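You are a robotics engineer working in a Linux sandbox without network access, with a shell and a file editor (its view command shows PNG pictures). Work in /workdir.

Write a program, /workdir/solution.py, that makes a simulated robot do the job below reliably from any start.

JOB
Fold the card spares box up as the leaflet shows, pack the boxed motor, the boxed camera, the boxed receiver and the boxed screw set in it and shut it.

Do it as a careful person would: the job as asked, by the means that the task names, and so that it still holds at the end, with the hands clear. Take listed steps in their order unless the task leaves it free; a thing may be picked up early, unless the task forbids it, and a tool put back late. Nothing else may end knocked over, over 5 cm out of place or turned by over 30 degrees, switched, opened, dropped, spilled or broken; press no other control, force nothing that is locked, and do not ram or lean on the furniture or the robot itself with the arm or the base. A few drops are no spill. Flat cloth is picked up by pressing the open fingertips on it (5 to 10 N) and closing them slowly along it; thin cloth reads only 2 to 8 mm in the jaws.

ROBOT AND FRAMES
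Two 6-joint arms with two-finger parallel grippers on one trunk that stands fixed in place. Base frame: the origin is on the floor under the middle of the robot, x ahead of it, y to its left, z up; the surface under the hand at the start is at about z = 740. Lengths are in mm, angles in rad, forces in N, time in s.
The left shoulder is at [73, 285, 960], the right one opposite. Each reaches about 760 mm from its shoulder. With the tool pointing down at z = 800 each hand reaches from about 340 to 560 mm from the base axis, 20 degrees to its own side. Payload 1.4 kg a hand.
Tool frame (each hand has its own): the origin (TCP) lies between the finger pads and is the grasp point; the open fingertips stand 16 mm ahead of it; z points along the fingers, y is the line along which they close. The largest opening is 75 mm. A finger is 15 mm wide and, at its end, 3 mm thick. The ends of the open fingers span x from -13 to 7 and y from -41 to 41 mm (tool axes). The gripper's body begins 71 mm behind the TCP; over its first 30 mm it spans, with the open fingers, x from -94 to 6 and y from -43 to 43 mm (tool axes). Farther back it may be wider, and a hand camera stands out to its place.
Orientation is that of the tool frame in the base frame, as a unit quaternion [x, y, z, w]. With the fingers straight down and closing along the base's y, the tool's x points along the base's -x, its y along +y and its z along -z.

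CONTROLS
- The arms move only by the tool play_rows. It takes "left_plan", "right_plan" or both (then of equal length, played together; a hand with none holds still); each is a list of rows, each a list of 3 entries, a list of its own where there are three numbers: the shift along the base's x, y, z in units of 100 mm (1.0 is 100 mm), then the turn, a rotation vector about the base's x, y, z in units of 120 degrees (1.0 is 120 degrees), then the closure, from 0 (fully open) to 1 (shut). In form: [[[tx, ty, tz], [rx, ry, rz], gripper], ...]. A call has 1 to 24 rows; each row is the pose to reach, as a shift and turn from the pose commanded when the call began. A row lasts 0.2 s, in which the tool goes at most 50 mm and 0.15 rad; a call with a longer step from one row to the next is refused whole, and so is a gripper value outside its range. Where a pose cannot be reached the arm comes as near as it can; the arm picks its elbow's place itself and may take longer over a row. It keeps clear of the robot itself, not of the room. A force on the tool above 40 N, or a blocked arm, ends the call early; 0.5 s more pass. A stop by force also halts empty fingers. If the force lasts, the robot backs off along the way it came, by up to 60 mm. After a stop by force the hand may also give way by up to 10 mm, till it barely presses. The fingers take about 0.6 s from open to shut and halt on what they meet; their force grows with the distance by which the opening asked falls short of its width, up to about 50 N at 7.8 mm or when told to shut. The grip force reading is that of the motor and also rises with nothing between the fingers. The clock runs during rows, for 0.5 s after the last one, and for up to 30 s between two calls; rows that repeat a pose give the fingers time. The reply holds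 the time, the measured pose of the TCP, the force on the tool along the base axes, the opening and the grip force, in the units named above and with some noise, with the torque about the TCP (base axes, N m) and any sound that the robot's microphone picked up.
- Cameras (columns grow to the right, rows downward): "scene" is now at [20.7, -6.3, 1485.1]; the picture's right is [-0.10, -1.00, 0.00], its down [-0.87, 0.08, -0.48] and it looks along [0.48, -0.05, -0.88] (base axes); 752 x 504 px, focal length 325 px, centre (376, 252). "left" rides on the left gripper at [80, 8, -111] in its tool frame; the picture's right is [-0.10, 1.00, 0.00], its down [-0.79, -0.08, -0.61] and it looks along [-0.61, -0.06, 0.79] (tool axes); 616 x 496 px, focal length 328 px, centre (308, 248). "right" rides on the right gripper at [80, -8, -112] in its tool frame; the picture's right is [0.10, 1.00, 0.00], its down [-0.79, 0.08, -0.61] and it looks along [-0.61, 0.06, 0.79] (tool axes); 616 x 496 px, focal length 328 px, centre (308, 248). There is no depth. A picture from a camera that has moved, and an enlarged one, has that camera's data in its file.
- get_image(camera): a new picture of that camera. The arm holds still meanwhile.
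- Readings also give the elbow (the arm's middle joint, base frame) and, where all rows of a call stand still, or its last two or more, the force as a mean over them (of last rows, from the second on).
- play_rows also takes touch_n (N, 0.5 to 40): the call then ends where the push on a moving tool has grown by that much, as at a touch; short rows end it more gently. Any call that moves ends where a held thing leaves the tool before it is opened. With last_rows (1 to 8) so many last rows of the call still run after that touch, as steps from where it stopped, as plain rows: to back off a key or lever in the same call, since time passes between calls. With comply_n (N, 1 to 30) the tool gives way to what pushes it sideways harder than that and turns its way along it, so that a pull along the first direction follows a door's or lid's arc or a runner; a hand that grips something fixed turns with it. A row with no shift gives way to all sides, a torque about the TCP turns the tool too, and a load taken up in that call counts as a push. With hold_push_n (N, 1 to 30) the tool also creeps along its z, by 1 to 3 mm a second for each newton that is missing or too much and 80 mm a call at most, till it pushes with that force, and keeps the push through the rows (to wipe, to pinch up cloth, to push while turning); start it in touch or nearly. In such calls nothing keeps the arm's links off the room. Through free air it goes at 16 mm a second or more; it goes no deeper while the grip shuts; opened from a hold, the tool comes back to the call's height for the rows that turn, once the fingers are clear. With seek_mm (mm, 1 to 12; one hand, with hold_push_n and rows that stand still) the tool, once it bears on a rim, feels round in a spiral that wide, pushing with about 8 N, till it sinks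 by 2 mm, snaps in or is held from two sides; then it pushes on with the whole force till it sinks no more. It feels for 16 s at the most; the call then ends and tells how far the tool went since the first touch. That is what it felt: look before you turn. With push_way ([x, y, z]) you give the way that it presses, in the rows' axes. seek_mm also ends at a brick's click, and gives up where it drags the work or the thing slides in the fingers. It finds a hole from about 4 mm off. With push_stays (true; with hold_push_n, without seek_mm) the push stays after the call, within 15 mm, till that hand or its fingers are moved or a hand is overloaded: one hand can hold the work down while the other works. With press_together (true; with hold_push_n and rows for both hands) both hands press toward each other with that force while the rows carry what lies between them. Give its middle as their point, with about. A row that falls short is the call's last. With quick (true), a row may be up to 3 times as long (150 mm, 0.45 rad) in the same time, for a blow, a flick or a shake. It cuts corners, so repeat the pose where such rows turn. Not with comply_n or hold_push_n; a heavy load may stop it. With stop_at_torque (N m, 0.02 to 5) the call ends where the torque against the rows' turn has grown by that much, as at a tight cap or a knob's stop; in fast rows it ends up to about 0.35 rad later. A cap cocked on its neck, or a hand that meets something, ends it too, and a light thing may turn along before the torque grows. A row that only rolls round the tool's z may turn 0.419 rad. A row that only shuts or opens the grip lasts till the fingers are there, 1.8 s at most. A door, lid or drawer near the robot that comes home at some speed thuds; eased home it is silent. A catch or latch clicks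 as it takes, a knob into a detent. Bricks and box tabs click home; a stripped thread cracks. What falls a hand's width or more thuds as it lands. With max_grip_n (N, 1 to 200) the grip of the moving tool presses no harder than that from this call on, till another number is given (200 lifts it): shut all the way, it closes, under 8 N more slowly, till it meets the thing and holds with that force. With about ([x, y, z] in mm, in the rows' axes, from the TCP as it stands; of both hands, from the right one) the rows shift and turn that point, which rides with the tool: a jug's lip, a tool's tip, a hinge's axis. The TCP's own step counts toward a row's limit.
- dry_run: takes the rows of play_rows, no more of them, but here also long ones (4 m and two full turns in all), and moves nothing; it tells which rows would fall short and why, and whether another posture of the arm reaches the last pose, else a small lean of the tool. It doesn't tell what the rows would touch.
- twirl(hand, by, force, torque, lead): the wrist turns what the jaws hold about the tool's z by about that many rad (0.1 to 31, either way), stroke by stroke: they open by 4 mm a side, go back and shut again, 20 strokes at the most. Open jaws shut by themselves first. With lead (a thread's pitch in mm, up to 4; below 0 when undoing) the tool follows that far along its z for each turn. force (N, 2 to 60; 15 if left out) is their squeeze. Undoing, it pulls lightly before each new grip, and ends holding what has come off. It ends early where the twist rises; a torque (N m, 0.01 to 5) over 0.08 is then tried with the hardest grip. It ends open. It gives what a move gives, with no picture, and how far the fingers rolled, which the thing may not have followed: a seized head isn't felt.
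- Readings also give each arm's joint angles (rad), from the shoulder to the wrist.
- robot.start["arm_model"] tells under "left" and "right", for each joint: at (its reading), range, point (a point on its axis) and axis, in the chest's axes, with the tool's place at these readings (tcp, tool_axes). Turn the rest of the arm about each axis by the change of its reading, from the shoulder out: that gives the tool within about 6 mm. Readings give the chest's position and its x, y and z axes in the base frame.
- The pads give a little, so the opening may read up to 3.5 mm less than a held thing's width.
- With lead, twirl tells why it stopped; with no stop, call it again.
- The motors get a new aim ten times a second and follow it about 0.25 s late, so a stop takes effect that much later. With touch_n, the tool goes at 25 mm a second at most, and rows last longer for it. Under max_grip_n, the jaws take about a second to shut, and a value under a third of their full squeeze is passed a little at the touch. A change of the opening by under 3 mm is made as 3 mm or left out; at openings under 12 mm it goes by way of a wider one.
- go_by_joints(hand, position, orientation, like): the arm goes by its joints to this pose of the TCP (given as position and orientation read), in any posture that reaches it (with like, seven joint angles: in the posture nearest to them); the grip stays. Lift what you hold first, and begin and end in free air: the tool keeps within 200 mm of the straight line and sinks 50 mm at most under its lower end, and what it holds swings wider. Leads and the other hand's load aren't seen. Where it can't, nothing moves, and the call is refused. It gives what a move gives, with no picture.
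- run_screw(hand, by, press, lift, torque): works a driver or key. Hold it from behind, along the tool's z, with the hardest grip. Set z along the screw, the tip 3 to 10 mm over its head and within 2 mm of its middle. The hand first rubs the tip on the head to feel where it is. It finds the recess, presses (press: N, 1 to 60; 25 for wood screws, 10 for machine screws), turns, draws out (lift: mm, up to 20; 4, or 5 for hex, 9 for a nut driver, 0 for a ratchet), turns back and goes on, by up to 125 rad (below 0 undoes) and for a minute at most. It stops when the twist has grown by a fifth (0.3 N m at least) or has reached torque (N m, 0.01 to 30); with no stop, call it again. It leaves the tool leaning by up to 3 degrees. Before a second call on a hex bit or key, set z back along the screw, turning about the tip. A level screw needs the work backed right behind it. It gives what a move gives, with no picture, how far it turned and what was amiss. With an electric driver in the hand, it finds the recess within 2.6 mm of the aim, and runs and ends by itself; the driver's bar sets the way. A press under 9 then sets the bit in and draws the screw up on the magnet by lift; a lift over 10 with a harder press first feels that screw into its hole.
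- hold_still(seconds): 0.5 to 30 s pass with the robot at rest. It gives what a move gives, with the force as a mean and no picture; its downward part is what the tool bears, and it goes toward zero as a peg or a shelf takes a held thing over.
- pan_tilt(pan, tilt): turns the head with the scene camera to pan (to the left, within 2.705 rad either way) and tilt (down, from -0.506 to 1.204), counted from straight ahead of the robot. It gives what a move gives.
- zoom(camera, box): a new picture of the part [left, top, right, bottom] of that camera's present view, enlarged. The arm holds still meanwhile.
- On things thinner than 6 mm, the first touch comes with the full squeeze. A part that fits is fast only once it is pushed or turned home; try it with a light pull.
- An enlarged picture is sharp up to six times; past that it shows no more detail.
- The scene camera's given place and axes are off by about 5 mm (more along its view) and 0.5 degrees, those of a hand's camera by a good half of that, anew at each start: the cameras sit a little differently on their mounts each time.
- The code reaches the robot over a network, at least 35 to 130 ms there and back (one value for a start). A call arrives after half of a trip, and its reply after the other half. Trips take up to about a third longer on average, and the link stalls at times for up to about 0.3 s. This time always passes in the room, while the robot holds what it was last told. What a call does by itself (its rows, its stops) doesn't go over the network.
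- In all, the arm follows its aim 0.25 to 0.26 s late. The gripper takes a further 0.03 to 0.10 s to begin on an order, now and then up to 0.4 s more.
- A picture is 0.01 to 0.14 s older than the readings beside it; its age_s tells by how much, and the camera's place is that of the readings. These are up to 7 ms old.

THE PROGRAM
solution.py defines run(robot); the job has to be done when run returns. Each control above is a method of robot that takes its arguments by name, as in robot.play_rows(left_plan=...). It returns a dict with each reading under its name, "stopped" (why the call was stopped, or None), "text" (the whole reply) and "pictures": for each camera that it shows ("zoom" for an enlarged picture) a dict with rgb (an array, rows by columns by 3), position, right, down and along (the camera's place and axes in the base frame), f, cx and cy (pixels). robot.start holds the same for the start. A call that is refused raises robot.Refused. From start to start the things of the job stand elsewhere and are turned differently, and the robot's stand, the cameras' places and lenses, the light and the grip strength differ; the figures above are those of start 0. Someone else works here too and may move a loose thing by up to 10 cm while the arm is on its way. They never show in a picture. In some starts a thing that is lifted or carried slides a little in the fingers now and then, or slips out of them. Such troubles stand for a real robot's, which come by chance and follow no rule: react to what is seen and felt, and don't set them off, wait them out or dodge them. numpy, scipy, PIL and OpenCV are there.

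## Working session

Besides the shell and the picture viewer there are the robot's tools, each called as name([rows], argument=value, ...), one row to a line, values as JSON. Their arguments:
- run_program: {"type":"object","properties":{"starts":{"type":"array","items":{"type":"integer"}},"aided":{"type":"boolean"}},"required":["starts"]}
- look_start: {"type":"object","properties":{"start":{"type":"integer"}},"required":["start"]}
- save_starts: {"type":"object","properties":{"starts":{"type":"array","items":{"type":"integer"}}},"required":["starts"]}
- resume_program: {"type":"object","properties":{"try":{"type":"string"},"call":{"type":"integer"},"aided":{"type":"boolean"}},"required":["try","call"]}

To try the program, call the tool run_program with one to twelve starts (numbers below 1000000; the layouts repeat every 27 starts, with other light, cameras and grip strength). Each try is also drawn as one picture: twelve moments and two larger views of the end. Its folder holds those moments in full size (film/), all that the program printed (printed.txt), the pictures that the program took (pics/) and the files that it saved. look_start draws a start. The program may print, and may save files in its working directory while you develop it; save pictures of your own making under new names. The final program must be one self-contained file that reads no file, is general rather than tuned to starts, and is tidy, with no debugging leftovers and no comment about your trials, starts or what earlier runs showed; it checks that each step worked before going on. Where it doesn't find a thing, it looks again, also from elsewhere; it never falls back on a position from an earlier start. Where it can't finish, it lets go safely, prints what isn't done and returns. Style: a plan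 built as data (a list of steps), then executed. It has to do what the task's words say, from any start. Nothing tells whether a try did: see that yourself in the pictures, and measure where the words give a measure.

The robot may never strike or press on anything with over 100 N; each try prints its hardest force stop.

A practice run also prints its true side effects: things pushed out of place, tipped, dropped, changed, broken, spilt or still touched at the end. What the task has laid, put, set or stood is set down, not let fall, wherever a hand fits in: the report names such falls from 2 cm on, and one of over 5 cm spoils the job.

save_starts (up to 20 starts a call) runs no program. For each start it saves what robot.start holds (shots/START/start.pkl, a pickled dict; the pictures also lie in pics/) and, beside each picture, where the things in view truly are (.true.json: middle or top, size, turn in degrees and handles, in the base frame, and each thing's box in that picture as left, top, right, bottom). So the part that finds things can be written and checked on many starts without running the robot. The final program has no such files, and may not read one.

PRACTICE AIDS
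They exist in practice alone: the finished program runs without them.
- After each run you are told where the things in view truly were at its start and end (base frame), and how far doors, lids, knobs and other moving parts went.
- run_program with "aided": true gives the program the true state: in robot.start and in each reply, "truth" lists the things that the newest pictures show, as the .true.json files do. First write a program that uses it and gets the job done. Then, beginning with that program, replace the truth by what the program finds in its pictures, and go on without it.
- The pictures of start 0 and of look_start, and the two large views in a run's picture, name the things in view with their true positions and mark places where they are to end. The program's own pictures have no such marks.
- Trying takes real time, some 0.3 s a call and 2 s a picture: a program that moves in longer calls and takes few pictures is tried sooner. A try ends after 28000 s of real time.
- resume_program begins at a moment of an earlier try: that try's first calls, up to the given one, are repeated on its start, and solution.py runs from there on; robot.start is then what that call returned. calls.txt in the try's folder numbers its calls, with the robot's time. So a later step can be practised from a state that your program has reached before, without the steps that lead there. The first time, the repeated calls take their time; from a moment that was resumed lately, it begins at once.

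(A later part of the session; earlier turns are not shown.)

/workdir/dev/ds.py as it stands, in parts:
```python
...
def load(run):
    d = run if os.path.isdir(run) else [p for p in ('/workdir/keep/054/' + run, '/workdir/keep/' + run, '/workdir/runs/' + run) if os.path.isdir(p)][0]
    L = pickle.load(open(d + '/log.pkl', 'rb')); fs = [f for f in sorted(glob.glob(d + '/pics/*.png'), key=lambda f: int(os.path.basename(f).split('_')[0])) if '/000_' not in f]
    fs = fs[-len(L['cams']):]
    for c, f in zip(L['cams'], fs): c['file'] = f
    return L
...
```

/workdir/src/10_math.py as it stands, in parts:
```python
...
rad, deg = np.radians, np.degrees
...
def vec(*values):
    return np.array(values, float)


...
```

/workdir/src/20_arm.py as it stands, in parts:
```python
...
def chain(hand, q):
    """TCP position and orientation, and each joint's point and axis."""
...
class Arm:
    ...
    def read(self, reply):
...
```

```bash
cd /workdir && for s in 29 14 35; do echo "== $s"; dev/oo 058_start$s 'shut the lid 0' 170 | sed -n '1,/LOOK.*\n.*press/p' | grep -v MARK | sed -n '3,22p'; done
```

```text
== 29
578 120 | 374,106,742 -87 1 llw=89 lid=28 lf=56 rlw=88 | L [ 23 51 149] l1,39 o0.0 F[5 2 0] R [-77 -56 39] l1,-56 o8.8 F[-1 -2 6]
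582 LOOK | 370,105,741 -86 0 | L [ 30 48 148] l3,39 o0.0 F[4 2 0] R [-76 -91 109] l-2,-56 o23.4 F[-1 1 -3]
M leant
585 thumb | 370,105,741 -85 0 B=91 lid=31 lf=76 | L [ 29 47 148] l3,39 o0.0 F[ 3 1 -1] R [-19 -21 170] l-19,-39 o0.0 F[3 2 2]
588 alone | 370,105,741 -85 0 lid=66 lf=70 | L [ 29 59 190] l4,41 o0.0 F[ 0 0 -2] R [-79 -21 91] l-11,-38 o0.0 F[ 0 -1 2]
593 backed | 370,105,741 -85 0 lid=71 lf=60 | L [31 -1 67] l23,32 o74.5 F[ 1 1 12] R [-72 -23 91] l-13,-38 o0.0 F[-2 0 -1]
595 held | 370,105,741 -85 0 lf=56 | L [31 -1 67] l23,32 o74.5 F[ 0 1 12] R [-86 -19 101] l-11,-38 o0.0 F[3 2 0]
M low
597 before | 370,105,741 -85 0 | L [31 -1 67] l23,32 o74.5 F[ 1 1 11] R [-102 9 63] l6,-38 o0.0 F[-3 -2 1]
599 sweep | 370,105,741 -85 0 | L [31 -1 67] l23,32 o74.5 F[ 2 0 12] R [-94 9 64] l7,-38 o0.0 F[-4 -3 0]
601 sweep | 370,105,741 -85 0 lid=68 lf=81 | L [29 -2 68] l23,32 o74.9 F[ 4 0 14] R [-81 8 61] l3,-38 o0.0 F[-1 2 0]
603 sweep | 370,105,741 -85 0 lf=93 | L [29 -3 67] l23,32 o74.9 F[ 5 1 13] R [-75 8 57] l-4,-38 o0.0 F[-1 3 -1]
605 sweep | 370,105,741 -85 0 lf=104 | L [30 -3 67] l23,32 o74.9 F[ 8 2 14] R [-65 7 55] l-14,-39 o0.0 F[-4 2 -1]
607 in | 369,104,741 -85 0 lid=83 | L [23 -2 53] l8,30 o74.5 F[ 6 0 16] R [-68 3 49] l-19,-38 o0.0 F[0 4 0]
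609 off | 369,104,741 -85 0 B=86 lbe=89 lid=87 lf=90 | L [29 1 54] l7,30 o74.9 F[-4 -1 11] R [-89 -10 83] l-20,-40 o0.0 F[ 2 3 -1]
611 home | 369,104,741 -85 0 lid=92 lf=87 | L [26 0 49] l2,30 o74.9 F[ 0 -2 16] R [-90 -11 83] l-20,-40 o0.0 F[ 1 3 -2]
619 LOOK | 369,104,741 -85 0 |
M press the front wall home 0
625 pressed | 369,104,741 -85 0 in=86 lf=84 top=94 | L [-82 65 43] l2,28 o5.9 F[ 1 0 25] R [-77 -65 46] l1,-28 o5.9 F[-1 -1 24]
632 LOOK | 369,104,741 -85 0 |
== 14
578 120 | 361,118,742 -86 0 llw=88 lid=29 lf=56 rlw=88 | L [ 24 48 152] l1,40 o0.0 F[4 2 0] R [-77 -56 38] l2,-56 o8.6 F[-1 -1 5]
582 LOOK | 360,118,741 -85 0 | L [ 26 46 152] l2,40 o0.0 F[5 2 0] R [-72 -89 113] l-1,-57 o23.5 F[ 0 1 -2]
M leant
585 thumb | 360,117,741 -85 0 B=91 lbe=90 lid=33 lf=71 | L [ 24 45 151] l2,40 o0.0 F[2 1 0] R [-24 -22 166] l-19,-39 o0.0 F[0 1 4]
588 alone | 360,117,741 -85 0 lid=66 lf=68 | L [ 23 61 190] l2,41 o0.0 F[-1 -1 -2] R [-80 -22 90] l-11,-38 o0.0 F[-1 -1 3]
593 backed | 360,117,741 -85 0 lid=72 lf=56 | L [30 -2 68] l23,32 o74.4 F[ 1 2 12] R [-65 -23 94] l-15,-38 o0.0 F[ 0 0 -2]
595 held | 360,117,741 -85 0 | L [30 -2 68] l23,32 o74.4 F[ 0 2 10] R [-86 -21 102] l-11,-38 o0.0 F[ 1 2 -2]
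M low
597 before | 360,117,741 -85 0 | L [30 -2 68] l23,32 o74.4 F[ 0 1 11] R [-102 11 65] l5,-39 o0.0 F[-1 -2 2]
599 sweep | 360,117,741 -85 0 | L [29 -1 68] l23,33 o74.4 F[ 1 0 11] R [-95 9 63] l7,-38 o0.0 F[-4 -3 1]
601 sweep | 360,117,741 -85 0 lid=68 lf=80 | L [29 -3 69] l23,33 o74.4 F[ 4 1 13] R [-81 8 64] l3,-38 o0.0 F[-1 2 0]
603 sweep | 360,117,741 -85 0 lf=92 | L [29 -3 69] l23,33 o74.6 F[ 6 2 13] R [-74 8 58] l-4,-38 o0.0 F[-2 3 0]
605 sweep | 360,117,741 -85 0 B=88 lid=71 lf=104 | L [31 -4 68] l23,33 o74.9 F[ 7 3 15] R [-63 6 56] l-15,-38 o0.0 F[-5 1 -1]
607 in | 360,117,741 -85 0 lid=83 | L [23 -3 55] l9,31 o74.6 F[ 5 0 17] R [-67 2 50] l-19,-38 o0.0 F[-1 4 0]
609 off | 359,116,741 -85 0 lid=87 lf=90 rbe=89 | L [29 0 56] l7,31 o74.6 F[-3 0 11] R [-91 -10 82] l-19,-40 o0.0 F[ 2 4 -2]
611 home | 359,116,741 -85 0 lid=95 lf=84 | L [25 -2 50] l2,31 o74.4 F[ 1 0 15] R [-92 -11 82] l-19,-39 o0.0 F[ 1 3 -1]
619 LOOK | 360,116,741 -85 0 |
M press the front wall home 0
625 pressed | 360,116,742 -85 0 in=90 top=91 | L [-83 61 44] l2,29 o6.5 F[ 1 0 25] R [-79 -62 46] l1,-29 o5.5 F[ 1 0 24]
632 LOOK | 360,117,741 -85 0 |
== 35
598 120 | 388,166,742 -80 0 llw=89 lid=28 lf=56 rlw=88 | L [ 22 48 153] l1,40 o0.0 F[5 3 0] R [-77 -56 40] l1,-57 o8.6 F[-2 -1 5]
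602 LOOK | 386,166,741 -79 0 lbe=90 | L [ 27 46 153] l2,40 o0.0 F[4 3 0] R [-75 -92 105] l-0,-56 o23.6 F[ 0 0 -2]
M leant
605 thumb | 386,165,741 -78 0 B=90 lid=32 lf=76 | L [ 25 46 152] l2,40 o0.0 F[3 1 0] R [-22 -22 168] l-19,-39 o0.0 F[3 1 2]
608 alone | 386,165,741 -78 0 lid=64 lf=73 | L [ 24 58 192] l3,41 o0.0 F[ 0 0 -2] R [-79 -23 91] l-11,-38 o0.0 F[0 0 3]
613 backed | 386,165,741 -78 0 lid=72 lf=60 | L [32 -2 68] l23,33 o74.7 F[ 1 1 12] R [-69 -25 90] l-13,-38 o0.0 F[-3 0 0]
615 held | 386,165,741 -78 0 lf=57 | L [31 -2 68] l23,33 o74.7 F[ 1 0 11] R [-86 -20 96] l-11,-38 o0.0 F[ 3 2 -1]
M low
617 before | 386,165,741 -78 0 | L [31 -2 68] l23,33 o74.7 F[ 1 0 11] R [-100 10 65] l5,-39 o0.0 F[-4 -3 1]
619 sweep | 386,165,741 -78 0 | L [31 -3 69] l23,33 o74.7 F[ 3 0 11] R [-94 8 64] l7,-38 o0.0 F[-4 -2 1]
621 sweep | 386,165,741 -78 0 lid=69 lf=84 | L [30 -3 69] l23,33 o74.7 F[ 3 1 12] R [-79 7 61] l3,-38 o0.0 F[1 3 0]
623 sweep | 386,165,741 -78 0 lid=72 | L [30 -4 68] l23,33 o74.9 F[ 6 0 13] R [-79 6 52] l-3,-38 o0.0 F[ 0 3 -2]
625 sweep | 386,165,741 -78 0 | L [30 -5 68] l23,33 o75.0 F[ 6 1 11] R [-79 5 50] l-10,-38 o0.0 F[-6 2 1]
627 in | 386,165,741 -78 0 | L [25 -1 65] l8,32 o74.7 F[ 9 2 20] R [-79 6 51] l-16,-39 o0.0 F[-3 1 2]
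629 off | 385,166,741 -78 0 B=87 lid=86 lf=51 | L [29 4 56] l7,30 o74.9 F[-1 0 12] R [-91 -10 79] l-19,-40 o0.0 F[ 2 3 -2]
631 home | 385,166,741 -78 0 B=91 lf=15 | L [24 3 52] l2,30 o74.9 F[ 3 1 18] R [-92 -12 78] l-18,-39 o0.0 F[ 2 2 -2]
639 LOOK | 385,166,741 -78 0 B=52 lbe=87 lid=52 lf=32 |
M shut the lid 1
649 LOOK | 393,166,742 -80 0 | R [-77 -57 41] l-0,-56 o8.6 F[-2 -4 7]
655 120 | 390,167,741 -79 0 lid=61 | L [ 18 45 154] l1,40 o0.0 F[4 1 1] R [-79 -56 41] l1,-56 o8.6 F[-2 -4 7]
```

```bash
cd /workdir && dev/oo 058_start35 'left back ear in 0' 200 | head -24; echo; for s in 27 29 14 36 7; do grep -h -E '^ +#|FAILED' runs/058_start$s/out.txt | grep -v heard | cut -c1-170 | head -8; echo; done
```

```text
M fold the left back ear in 0
 # 172 stopped in row 12 (right hand): the arm was blocked (hand on something outside); the commanded pose is now the measured one
FAILED fold the left back ear in stopped in row 12 (right hand): the arm was blocked (hand on something outside); the commanded pose is now the measured one
182 LOOK | 399,165,741 -99 0 B=3 lbe=-11 lfe=74 L=78 rfe=84 R=85 |
M fold the left back ear in 1
192 left back ear | 399,165,742 -99 0 lbe=160 rbe=-13 rlw=1 | L [39 74 21] l3,23 o0.0 F[ 5 0 -1] R [105 -21 3] l-9,-34 o0.0 F[ 1 0 18]
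201 LOOK | 399,165,741 -99 0 lbe=84 |
M fold the right back ear in 0
211 right back ear | 399,165,742 -99 0 rbe=168 R=74 | L [109 22 2] l-0,24 o0.0 F[ 2 1 16] R [ 37 -76 14] l6,-22 o0.0 F[ 4 5 -1]
220 LOOK | 399,165,741 -99 0 |
M raise the front wall 0
231 under | 395,164,771 -98 9 rbe=89 R=70 | L [-157 81 6] l1,38 o0.0 F[0 2 0] R [ -11 -106 66] l-2,-16 o2.1 F[-3 -3 0]
235 rests | 393,158,749 -99 6 B=6 R=78 | L [-156 80 6] l0,38 o0.0 F[1 3 0] R [ -20 -117 127] l-8,-16 o30.0 F[-1 1 -2]
240 held | 390,156,741 -97 0 F=14 in=2 top=4 | L [-158 77 5] l1,38 o0.0 F[ 0 3 -1] R [ 1 -30 1] l-4,-25 o74.9 F[-1 -1 21]
242 35 | 390,156,741 -97 0 F=38 | L [-145 78 34] l-1,38 o0.0 F[-3 5 -3] R [ 1 -30 1] l-4,-25 o74.9 F[ 1 -1 21]
244 70 | 390,156,741 -97 0 F=91 lfe=91 rfe=91 | L [-88 73 81] l-3,34 o0.0 F[-2 0 -3] R [ 1 -30 1] l-4,-25 o74.9 F[ 0 -1 20]
246 over | 391,156,741 -98 0 F=99 lfe=131 L=72 rfe=144 top=9 | L [-78 63 65] l6,24 o0.0 F[-11 1 9] R [ 2 -30 1] l-4,-25 o74.7 F[ 0 0 20]
255 LOOK | 392,156,741 -98 0 F=52 lfe=74 rfe=85 R=75 top=1 |
M set the sides upright 0
260 upright | 391,156,746 -99 3 lfe=88 L=92 rfe=89 R=92 | L [-12 98 29] l0,30 o0.0 F[ 2 6 -1] R [ -17 -105 25] l1,-30 o0.0 F[-2 -8 0]
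269 LOOK | 393,155,741 -99 0 lfe=85 L=87 rfe=86 R=88 |
M roll the inner wall over 0
278 113 | 393,155,741 -99 0 F=91 in=12 lfe=90 rfe=90 top=15 | L [-89 21 85] l-4,32 o49.2 F[-7 -1 2] R [ 42 -44 2] l-2,-30 o75.0 F[ 1 0 19]
280 157 | 393,155,741 -99 0 lfe=93 top=59 | L [-67 21 63] l-4,32 o49.6 F[-5 -1 4] R [ 42 -44 2] l-2,-30 o75.0 F[ 1 -1 20]



  # 125 left hand out of reach, approached as far as the arm can: row 12 (row 12: the arm would meet the robot's body; short by 5.0 mm and 0.105 rad)
  # 126 left hand out of reach, approached as far as the arm can: row 1 (row 1: the arm would meet the robot's body; short by 4.0 mm and 0.07 rad)
  # 127 left hand out of reach, approached as far as the arm can: row 1 (row 1: the arm would meet the robot's body; short by 3.0 mm and 0.07 rad)
  # 128 left hand out of reach, approached as far as the arm can: row 1 (row 1: the arm would meet the robot's body; short by 3.0 mm and 0.07 rad)
  # 129 left hand out of reach, approached as far as the arm can: row 1 (row 1: the arm would meet the robot's body; short by 4.0 mm and 0.07 rad)
  # 130 left hand out of reach, approached as far as the arm can: row 1 (row 1: the arm would meet the robot's body; short by 4.0 mm and 0.07 rad)
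  # 131 left hand out of reach, approached as far as the arm can: row 1 (row 1: the arm would meet the robot's body; short by 4.0 mm and 0.07 rad)
  # 134 left hand out of reach, approached as far as the arm can: row 6 (row 6: the arm would meet the robot's body; short by 10.0 mm and 0.105 rad)

  # 287 right hand out of reach, approached as far as the arm can: row 10 (row 10: the arm would meet the other arm; short by 5.0 mm and 0.0 rad)
  # 303 stopped in row 4 (right hand): the force on the tool passed its limit at 40 N (the readings are from after the stop); the commanded pose is now the measured one
FAILED firm the left back ear stopped in row 4 (right hand): the force on the tool passed its limit at 40 N (the readings are from after the stop); the commanded pose is 
  # 315 stopped in row 7 (right hand): the force on the tool passed its limit at 40 N (the readings are from after the stop); the commanded pose is now the measured one
FAILED firm the left back ear stopped in row 7 (right hand): the force on the tool passed its limit at 40 N (the readings are from after the stop); the commanded pose is 
  # 328 stopped in row 8 (right hand): the force on the tool passed its limit at 40 N (the readings are from after the stop); the commanded pose is now the measured one
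FAILED firm the left back ear stopped in row 8 (right hand): the force on the tool passed its limit at 40 N (the readings are from after the stop); the commanded pose is 

  # 205 stopped in row 17 (right hand): the arm was blocked; the commanded pose is now the measured one
FAILED fold the right back ear in stopped in row 17 (right hand): the arm was blocked; the commanded pose is now the measured one
  # 558 stopped in row 12 (right hand): the held thing left the tool; the commanded pose is now the measured one
FAILED pack the boxed motor stopped in row 12 (right hand): the held thing left the tool; the commanded pose is now the measured one
Exception ignored on flushing sys.stdout:
BrokenPipeError: [Errno 32] Broken pipe
```

```bash
cd /workdir && cat dev/smoke.py | head -130
```

```text
"""kinematic smoke test of solution.py: exceptions, joint limits, hand-hand / plate clearances"""
import sys, os, pickle, json, numpy as np
sys.path.insert(0, '/workdir'); os.chdir('/tmp')
import solution as S
def spheres(h, q, o):
    p, R, pts, _ = S.chain(h, q); L = []
    for z in (0, 15, 30, 45, 60, 72, 85):
        for x in np.linspace(np.interp(z, (0, 54, 72), (-6, -57, -94)), 6, 2 + z // 15):
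            for k in (-1, 1): L.append((x, k * min(45, o / 2 + 3 + .12 * z + .0016 * z * z), -z, 0))
    L += [(x, y, z, 0) for x in (-94, -68, -42, -16, 10) for y in (-45, -22, 0, 22, 45) for z in (-87, -110)]
    L += [(-44, 0, z, 29) for z in (-125, -150)] + [(85, 8 * S.SIDE[h], -131, 17), (20, 0, -135, 6), (50, 0, -131, 6)]
    L = np.array(L, float); W = np.c_[p + (L[:, :3] + [0, 0, 16]) @ R.T, L[:, 3]]
    return np.r_[W, links(h, q)]
def links(h, q):
    p, R, pts, ax = S.chain(h, q); sh, el, fa, wr = pts[1:5]; f = S.unit(fa - el)
    R2 = np.column_stack([f, ax[1], np.cross(f, ax[1])]) @ S.ry(np.arctan2(60, 245))
    L = [(wr, 42), (wr + 64 * S.SIDE[h] * ax[4], 42), (fa, 46)] + [(el + R2 @ S.vec(x, 0, 60), r) for x, r in ((180, 36), (120, 36), (65, 40), (10, 45))] + [(sh + t * (el - sh), r) for t, r in ((1, 56), (.75, 52), (.5, 42))]
    return np.array([[*a, r] for a, r in L])
def real(a, q, o):
    c = spheres(a.hand, q + a.offsets(q, a.error), o); c[:, :3] = a.base + (c[:, :3] - a.base) @ S.expm(a.error[6:9]).T + a.error[9:12]; return c
LAG = float(os.environ.get('LAG', 95))
ERRORS = pickle.load(open('/workdir/dev/errors.pkl', 'rb'))
INIT = S.Arm.__init__
def errors(lay):
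    key = int(os.environ.get('ERR', lay if lay in ERRORS else lay + 27 if lay + 27 in ERRORS else 0))
    def init(a, hand, start): INIT(a, hand, start); a.error = ERRORS[key][hand].copy() if key in ERRORS else a.error
    S.Arm.__init__ = init
import glob
def truth(i):
    T = {}
    for f in glob.glob('/workdir/shots/%d/pics/*.true.json' % i):
        for a in json.load(open(f))['things']: T[a['name']] = a
    return T
def boxdist(c, lo, hi):
    d = np.maximum(np.array(lo) - c[:, :3], c[:, :3] - np.array(hi)); return (np.linalg.norm(np.maximum(d, 0), axis=1) + np.minimum(d.max(1), 0) - c[:, 3]).min()
ROOM = json.load(open('/workdir/dev/room.json')) if os.path.exists('/workdir/dev/room.json') else {}
class Fake:
    class Refused(Exception): pass
    def __init__(s, lay):
        s.start = pickle.load(open('/workdir/shots/%d/start.pkl' % lay, 'rb')); s.n = 0; s.rows = s.sent = 0; s.warn = {}; s.lay = lay
        s.T = truth(lay); s.start['truth'] = list(s.T.values()); s.tray = S.vec(*s.T['order tray']['centre'][:2]); s.room = dict(tub=list(s.tray + (95, 610)), leaf=max(695, s.tray[0] + 365), edge=s.tray[0] - 170)
        st = pickle.loads(S.zlib.decompress(S.base64.b64decode(S.STATE))) if S.STATE else None
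        s.aim = {h: st['arms'][h]['aim'] if st else S.Arm(h, s.start).aim for h in S.HANDS}; s.w = {h: 0. for h in S.HANDS}; s.n = st['n'] if st else 0
        if st: s.tray = st['extra'].get('tray', S.vec(339, -173)); s.room = dict(s.room, tub=list(s.tray + (95, 610)))
        s.q = {h: S.inverse(h, *s.aim[h]) for h in S.HANDS}
        errors(lay); s.arms = {h: S.Arm(h, s.start) for h in S.HANDS}
        if st:
            for h in S.HANDS: s.arms[h].error = st['arms'][h]['error']
    def reply(s):
        r = dict(stopped=None, text='', pictures={}, t=0., heard='click')
        for h in S.HANDS:
            q = s.q[h]; r.update({h + '_joint angles': np.insert(q, 2, 0), h + '_position': S.chain(h, q)[0], h + '_width': max(2, s.w[h]), h + '_force': [0, 0, 0], h + '_torque': [0, 0, 0], h + '_finger_force': 0})
        return r
    def note(s, key, value, info=''):
        f = sys._getframe(); names = []
        while f:
            if f.f_code.co_filename.endswith('solution.py') and f.f_code.co_name not in ('call', 'send', 'move', 'travel', 'run', 'experiment', 'early', 'late', 'execute', 'go'):
                names.append(f.f_code.co_name + ''.join(':' + str(f.f_locals[k]) for k in ('panel', 'place') if k in f.f_locals and f.f_code.co_name.startswith(('fold', 'raise_lid'))))
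            f = f.f_back
        key = (key, names[-1])
        if key not in s.warn or value < s.warn[key][0]: s.warn[key] = (value, s.n, info)
    def packing(s):
        f = sys._getframe()
        while f:
            if f.f_code.co_name in ('pack', 'shut_lid', 'tuck_in', 'lower_lid'): return True
            f = f.f_back
    def check(s, q, tag):
        B = {h: spheres(h, q[h], s.w[h]) if tag else real(s.arms[h], q[h], s.w[h]) for h in S.HANDS}; a, b = B['left'], B['right']
        D = np.linalg.norm(a[:, None, :3] - b[None, :, :3], axis=2) - a[:, None, 3] - b[None, :, 3]; d = D.min()
        nm = lambda i: ['upper', 'elbow', 'elbow', 'fa4', 'fa3', 'fa2', 'fa1', 'pitchlink', 'motor', 'wrist', 'stalk', 'stalk', 'cam', 'cyl', 'cyl'][len(a) - 1 - i] if len(a) - 1 - i < 15 else 'body' if len(a) - 1 - i < 65 else 'finger'
        if d < 16: s.note('hands' + tag, d, '/'.join(map(nm, np.unravel_index(D.argmin(), D.shape))))
        for h in S.HANDS:
            c = B[h][:-3]; d = np.hypot(np.maximum(c[:, 0] - 147, 0), np.maximum(c[:, 2] - 893, 0)) - c[:, 3] - 14 * (c[:, 3] > 0) - 4 * (c[:, 3] == 0)
            if d.min() < 6 and tag: s.note('plate ' + h + tag, d.min(), nm(int(d.argmin())))
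            if tag: continue
            d = boxdist(c, (*s.room['tub'], 0), (900, 900, 830))
            if d < 20: s.note('tub ' + h, d, nm(int(np.argmin([boxdist(c[i:i + 1], (*s.room['tub'], 0), (900, 900, 830)) for i in range(len(c))]))))
            d = s.room['leaf'] - (c[:, 0] + c[:, 3] - .25 * (c[:, 2] - 740)).max()
            if d < 15: s.note('leaf ' + h, d)
            d = (c[30:, 2] - c[30:, 3]).min() - 740
            if d < 3: s.note('table ' + h, d)
            if not s.packing():
                d = min(boxdist(c, (*(S.vec(*t['centre'][:2]) - 30), 0), (*(S.vec(*t['centre'][:2]) + 30), 2 * t['centre'][2] - 744)) for k, t in s.T.items() if k.startswith('boxed'))
                if d < 8: s.note('parts ' + h, d)
    def send(s, rows):
        s.sent = s.rows + len(next(iter(rows.values())))
        for i in range(len(next(iter(rows.values())))):
            for h in rows:
                q = s.q[h] = rows[h][i][0]; s.w[h] = rows[h][i][1]; m = np.minimum(q - S.JOINT_LOW, S.JOINT_HIGH - q)
                if m.min() < .04: s.note('limit %s j%d' % (h, m.argmin()), S.deg(m.min()), np.round(S.chain(h, q)[0]))
            if i % 2 == 0: s.check(s.q, '')
    def play_rows(s, **k):
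        n = max(len(k.get(h + '_plan', [])) for h in S.HANDS); s.rows += n; start = dict(s.aim)
        for i in range(n):
            for h in S.HANDS:
                if h + '_plan' in k:
                    t, r, _ = k[h + '_plan'][i]; s.aim[h] = (start[h][0] + 100 * np.array(t), S.expm(np.array(r) * S.rad(120)) @ start[h][1])
            if i == n - 1:
                for h in S.HANDS:
                    p, R = S.chain(h, s.q[h])[:2]; lag = S.norm(p - s.aim[h][0]); dq = S.deg(np.abs(S.inverse(h, *s.aim[h]) - s.q[h]))
                    if lag > LAG and s.sent <= s.rows: s.note('lag ' + h, -lag, 'turn %.0f j%d %.0f' % (S.deg(S.norm(S.logm(R @ s.aim[h][1].T))), dq.argmax(), dq.max()))
            if i % 3 == 2 or i == n - 1: s.check({h: S.inverse(h, *s.aim[h]) for h in S.HANDS}, ' aim')
        s.n += 1; return s.reply()
    def hold_still(s, **k): s.n += 1; s.rows += 5 * k['seconds']; return s.reply()
    def go_by_joints(s, **k): s.n += 1; return s.reply()
    def pan_tilt(s, **k): return s.reply()
    def get_image(s, camera): s.n += 1; return dict(text='', pictures={camera: s.start['pictures'][camera]})
    def zoom(s, camera, box): s.n += 1; return dict(text='', pictures={'zoom': s.start['pictures'][camera]})
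def one(lay):
    os.makedirs('/tmp/s%d' % lay, exist_ok=True); os.chdir('/tmp/s%d' % lay); S._OUT.clear()
    f = Fake(lay); S.SMOKE = f
    def spy(rig, rows, **o): f.send(rows); return SEND(rig, rows, **o)
    S.Rig.send = spy; b = f.T['card spares box']; S.find_blank = lambda rig: (S.vec(*b['centre'][:2]), S.rad(b['yaw'] + 90))
    S.check_grip = lambda *a: None; S.Spy.show = lambda *a: None; S.truth_pose = lambda T, n: S.find_blank(None)
    S.run(f); t = open('out.txt').read()
    return f.warn, t[t.index('Traceback') if 'Traceback' in t else -700:] if 'Error' in t or 'Failed' in t else '', f.n, f.rows
SEND = S.Rig.send
if __name__ == '__main__':
    lays = [int(a) for a in sys.argv[1:]] or [1]; W = {}
    for lay, (warn, err, n, rows) in zip(lays, multiprocessing.Pool(2).map(one, lays, 1)):
        for k, v in warn.items(): W.setdefault(k, []).append((lay, *v))
        if err: print(lay, err[-600:])
    for (k, where), L in W.items(): L.sort(key=lambda l: l[1]); print(k, where, ' '.join('%d:%.0f' % l[:2] for l in L[:6]), '(%d)' % len(L), L[0][3])
    print('smoke done', n, 'calls', rows, 'rows')
```

```bash
cd /workdir && dev/oo 058_start29 . 150 | sed -n '1,200p' | grep -v '^ #' | sed -n '4,34p'; python3 - <<'E'
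import pickle
for s in (27,29,35,36,14,7):
    L=pickle.load(open('/workdir/keep/058/058_start%d/log.pkl'%s,'rb'))
    st=L['states']; print(s, [ (k[:22],v['n']) for k,v in st.items() if 'roll' in k or 'low' in k or 'leant' in k or 'shut' in k], 't', L['log'][-2].get('t'))
E
```

```text
44 LOOK | 474,155,741 -65 0 |
M lay the blank straight 0
49 edges | 477,153,742 -65 0 | L [-58 141 1] l-1,-3 o0.0 F[0 6 0] R [ -55 -145 4] l-21,5 o0.0 F[-5 -8 1]
51 there | 390,119,742 -94 0 | L [-74 158 4] l0,-4 o0.0 F[ 4 3 -2] R [-213 -95 4] l-16,16 o0.0 F[ 2 -3 -2]
59 LOOK | 393,118,742 -95 0 |
M fold the left side up 0
78 laid | 392,113,744 -96 1 B=6 F=1 L=51 R=20 | L [ 17 102 19] l-33,37 o2.1 F[1 0 2]
93 LOOK | 392,163,741 -96 0 lbe=-9 lfe=-9 L=84 |
M fold the right side up 0
114 LOOK | 390,105,741 -98 0 rfe=-11 R=83 |
M fold the left front ear in 0
124 left front ear | 390,105,741 -98 0 lfe=139 L=77 rbe=-12 | L [-47 70 28] l-22,-14 o0.0 F[-3 1 2] R [ 22 -40 4] l1,-24 o0.0 F[ 0 -2 18]
133 LOOK | 390,105,741 -98 0 lfe=73 |
M fold the right front ear in 0
144 right front ear | 390,105,741 -98 0 rfe=158 R=86 | L [24 39 1] l0,24 o0.0 F[ 1 1 20] R [-52 -72 27] l5,-24 o0.0 F[-4 -3 1]
153 LOOK | 390,105,742 -98 0 rfe=84 |
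M fold the left back ear in 0
163 left back ear | 390,105,742 -98 0 lbe=160 rlw=1 | L [41 78 22] l5,23 o0.0 F[ 5 -1 -1] R [106 -21 4] l-6,-30 o0.0 F[ 0 -1 17]
172 LOOK | 390,105,741 -98 0 B=2 lbe=84 L=74 |
M fold the right back ear in 0
182 right back ear | 390,105,742 -98 0 rbe=166 R=74 | L [107 21 0] l-1,25 o0.0 F[ 0 1 16] R [ 40 -77 17] l6,-23 o0.0 F[ 3 3 -1]
191 LOOK | 390,105,742 -98 0 |
M raise the front wall 0
202 under | 390,103,771 -97 10 B=6 rbe=88 R=68 | L [-158 79 5] l0,38 o0.0 F[0 2 0] R [ -7 -106 66] l-2,-16 o2.1 F[-3 -3 0]
206 rests | 385,99,750 -98 6 R=78 | L [-157 79 5] l-0,38 o0.0 F[-1 2 -2] R [ -18 -116 128] l-8,-17 o30.1 F[-1 0 -1]
211 held | 382,98,741 -96 0 F=16 in=3 top=4 | L [-160 77 5] l1,38 o0.0 F[ 0 4 -4] R [ 1 -31 2] l-4,-25 o74.9 F[-1 -2 26]
213 35 | 382,97,741 -96 0 F=44 | L [-142 78 37] l-1,38 o0.0 F[-4 6 -3] R [ 1 -32 2] l-4,-25 o74.9 F[-1 -1 26]
215 70 | 382,97,741 -96 0 F=91 lfe=91 rfe=91 | L [-85 72 84] l-4,34 o0.0 F[-2 1 -4] R [ 1 -32 2] l-4,-25 o74.9 F[-1 -2 25]
217 over | 383,97,741 -96 0 F=96 in=6 lfe=115 rfe=130 top=12 | L [-77 63 70] l6,26 o0.0 F[-13 1 11] R [ 2 -31 2] l-4,-25 o74.5 F[ 1 -3 24]
226 LOOK | 383,98,741 -96 0 F=51 in=1 lfe=74 rfe=84 top=1 |
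M set the sides upright 0
27 [('roll the inner wall ov', 240), ('roll the inner wall ov', 272), ('roll the inner wall ov', 304)] t None
29 [('roll the inner wall ov', 240), ('shut the lid 0', 561), ('leant', 582), ('low', 595)] t None
35 [('roll the inner wall ov', 269), ('shut the lid 0', 580), ('leant', 716), ('low', 729), ('shut the lid 1', 639), ('shut the lid 2', 695)] t None
36 [('roll the inner wall ov', 267)] t None
14 [('roll the inner wall ov', 256), ('shut the lid 0', 561), ('leant', 582), ('low', 595)] t None
7 [('roll the inner wall ov', 282), ('shut the lid 0', 605), ('leant', 626), ('low', 639)] t None
```

```bash
cd /workdir && python3 - <<'E'
exec(open('/workdir/dev/ds.py').read())
np.set_printoptions(suppress=True, precision=0, linewidth=200)
for s in (27,29,35,36,14,7):
    L=pickle.load(open('/workdir/keep/058/058_start%d/log.pkl'%s,'rb'))
    for c in L['cams']:
        if c['tag']=='left front ear':
            q=c['q']['left']; p,R,pts,ax=chain('left',q); print(s,c['n'],deg(q),deg(c['goal']['left']-q),'tcp',p,'elbow',pts[2],'fa',pts[3],'wrist',pts[4],'cam',p+R@vec(85,8,-115))
L=pickle.load(open('/workdir/keep/058/058_start29/log.pkl','rb'))
for r in L['log']:
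    if 120<=r['n']<=136 and 'left_position' in r:
        q=np.delete(r['left_joint angles'],2); p,R,pts,ax=chain('left',q); print(r['n'],deg(q),p,pts[4],p+R@vec(85,8,-115))
E
grep -n "125 left\|124 \|123 \|133 \|134 " runs/058_start29/out.txt | cut -c1-100 | head -5; sed -n '120,137p' runs/058_start29/calls.txt | cut -c1-110
```

```text
27 124 [ 39.  18. 135.  11. 111. 110.] [ 0.  0.  0.  1. -1.  1.] tcp [344.  98. 789.] elbow [ 139.  236. 1211.] fa [ 267.  132. 1019.] wrist [283. 120. 948.] cam [269.   6. 869.]
29 124 [ 27.  12. 146.   3. 107. 101.] [ 0. -0.  0.  0. -1.  0.] tcp [344. 166. 786.] elbow [ 126.  266. 1218.] fa [ 259.  199. 1015.] wrist [281. 188. 945.] cam [274.  72. 869.]
35 139 [ 13.  10. 151.  -5. 105.  98.] [ 0. -0.  0.  0. -1. -0.] tcp [364. 233. 789.] elbow [ 123.  286. 1220.] fa [ 258.  255. 1010.] wrist [288. 249. 942.] cam [307. 131. 871.]
36 129 [ 30.  18. 138.  10. 112. 102.] [ 0. -0.  0.  1. -1. -0.] tcp [355. 155. 780.] elbow [ 147.  250. 1212.] fa [ 282.  172. 1014.] wrist [299. 162. 942.] cam [286.  55. 855.]
14 133 [ 11.  10. 150.   3.  90.  65.] [14. -2.  1. -3. 18. 38.] tcp [308. 210. 775.] elbow [ 126.  287. 1220.] fa [ 264.  259. 1010.] wrist [285. 255. 939.] cam [219. 153. 872.]
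7 141 [ 19.  12. 148.   1. 106. 104.] [ 0. -0.  0.  1. -1.  0.] tcp [349. 203. 781.] elbow [ 129.  276. 1219.] fa [ 262.  230. 1009.] wrist [285. 222. 939.] cam [297. 103. 869.]
120 [  0.  12. 120.  53.  64. -23.] [297. 243. 872.] [ 352.  300. 1025.] [230. 330. 964.]
121 [  0.  29. 128.  28.  64. -23.] [298. 241. 761.] [352. 299. 914.] [231. 329. 853.]
122 [  8.  13. 156. -11.  72.  47.] [289. 186. 771.] [273. 271. 920.] [181. 183. 865.]
123 [ 27.  12. 146.   3. 107. 101.] [344. 166. 786.] [281. 188. 945.] [274.  72. 868.]
125 [ 14.   8. 161. -16.  83.  74.] [294. 178. 777.] [250. 253. 925.] [198. 134. 873.]
126 [ 14. -11. 155.   8.  82.  73.] [295. 175. 843.] [250. 253. 990.] [195. 136. 938.]
127 [ -9. -11. 109.  68.  87. -13.] [ 293.  340. 1001.] [ 296.  338. 1173.] [ 184.  355. 1092.]
134 [ -9. -10. 108.  69.  87. -14.] [ 293.  341. 1002.] [ 297.  339. 1174.] [ 184.  357. 1094.]
135 [ 14.  34.  86.  54.  64. -11.] [422. 143. 877.] [ 464.  199. 1035.] [351. 235. 962.]
136 [ 14.  44.  94.  36.  64. -11.] [424. 141. 779.] [466. 197. 936.] [354. 233. 863.]
15:124   left front ear | box 390,105,741 -98 0  B=4 lbe=-9 lfe=139 L=77 rbe=-12 rfe=-11 R=83 | L [-
16:133 LOOK | box 390,105,741 -98 0  B=4 lbe=-9 lfe=73 L=77 rfe=-11 R=83 | 
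120 261.1 s play_rows
121 263.1 s play_rows
122 267.2 s play_rows
123 270.8 s play_rows
124 271.0 s zoom
125 272.8 s play_rows
126 275.3 s play_rows
127 279.1 s play_rows
128 279.2 s zoom
129 279.2 s zoom
130 279.3 s zoom
131 279.4 s zoom
132 279.4 s zoom
133 279.8 s zoom
134 280.5 s play_rows
135 283.3 s play_rows
136 285.3 s play_rows
137 288.2 s play_rows
```

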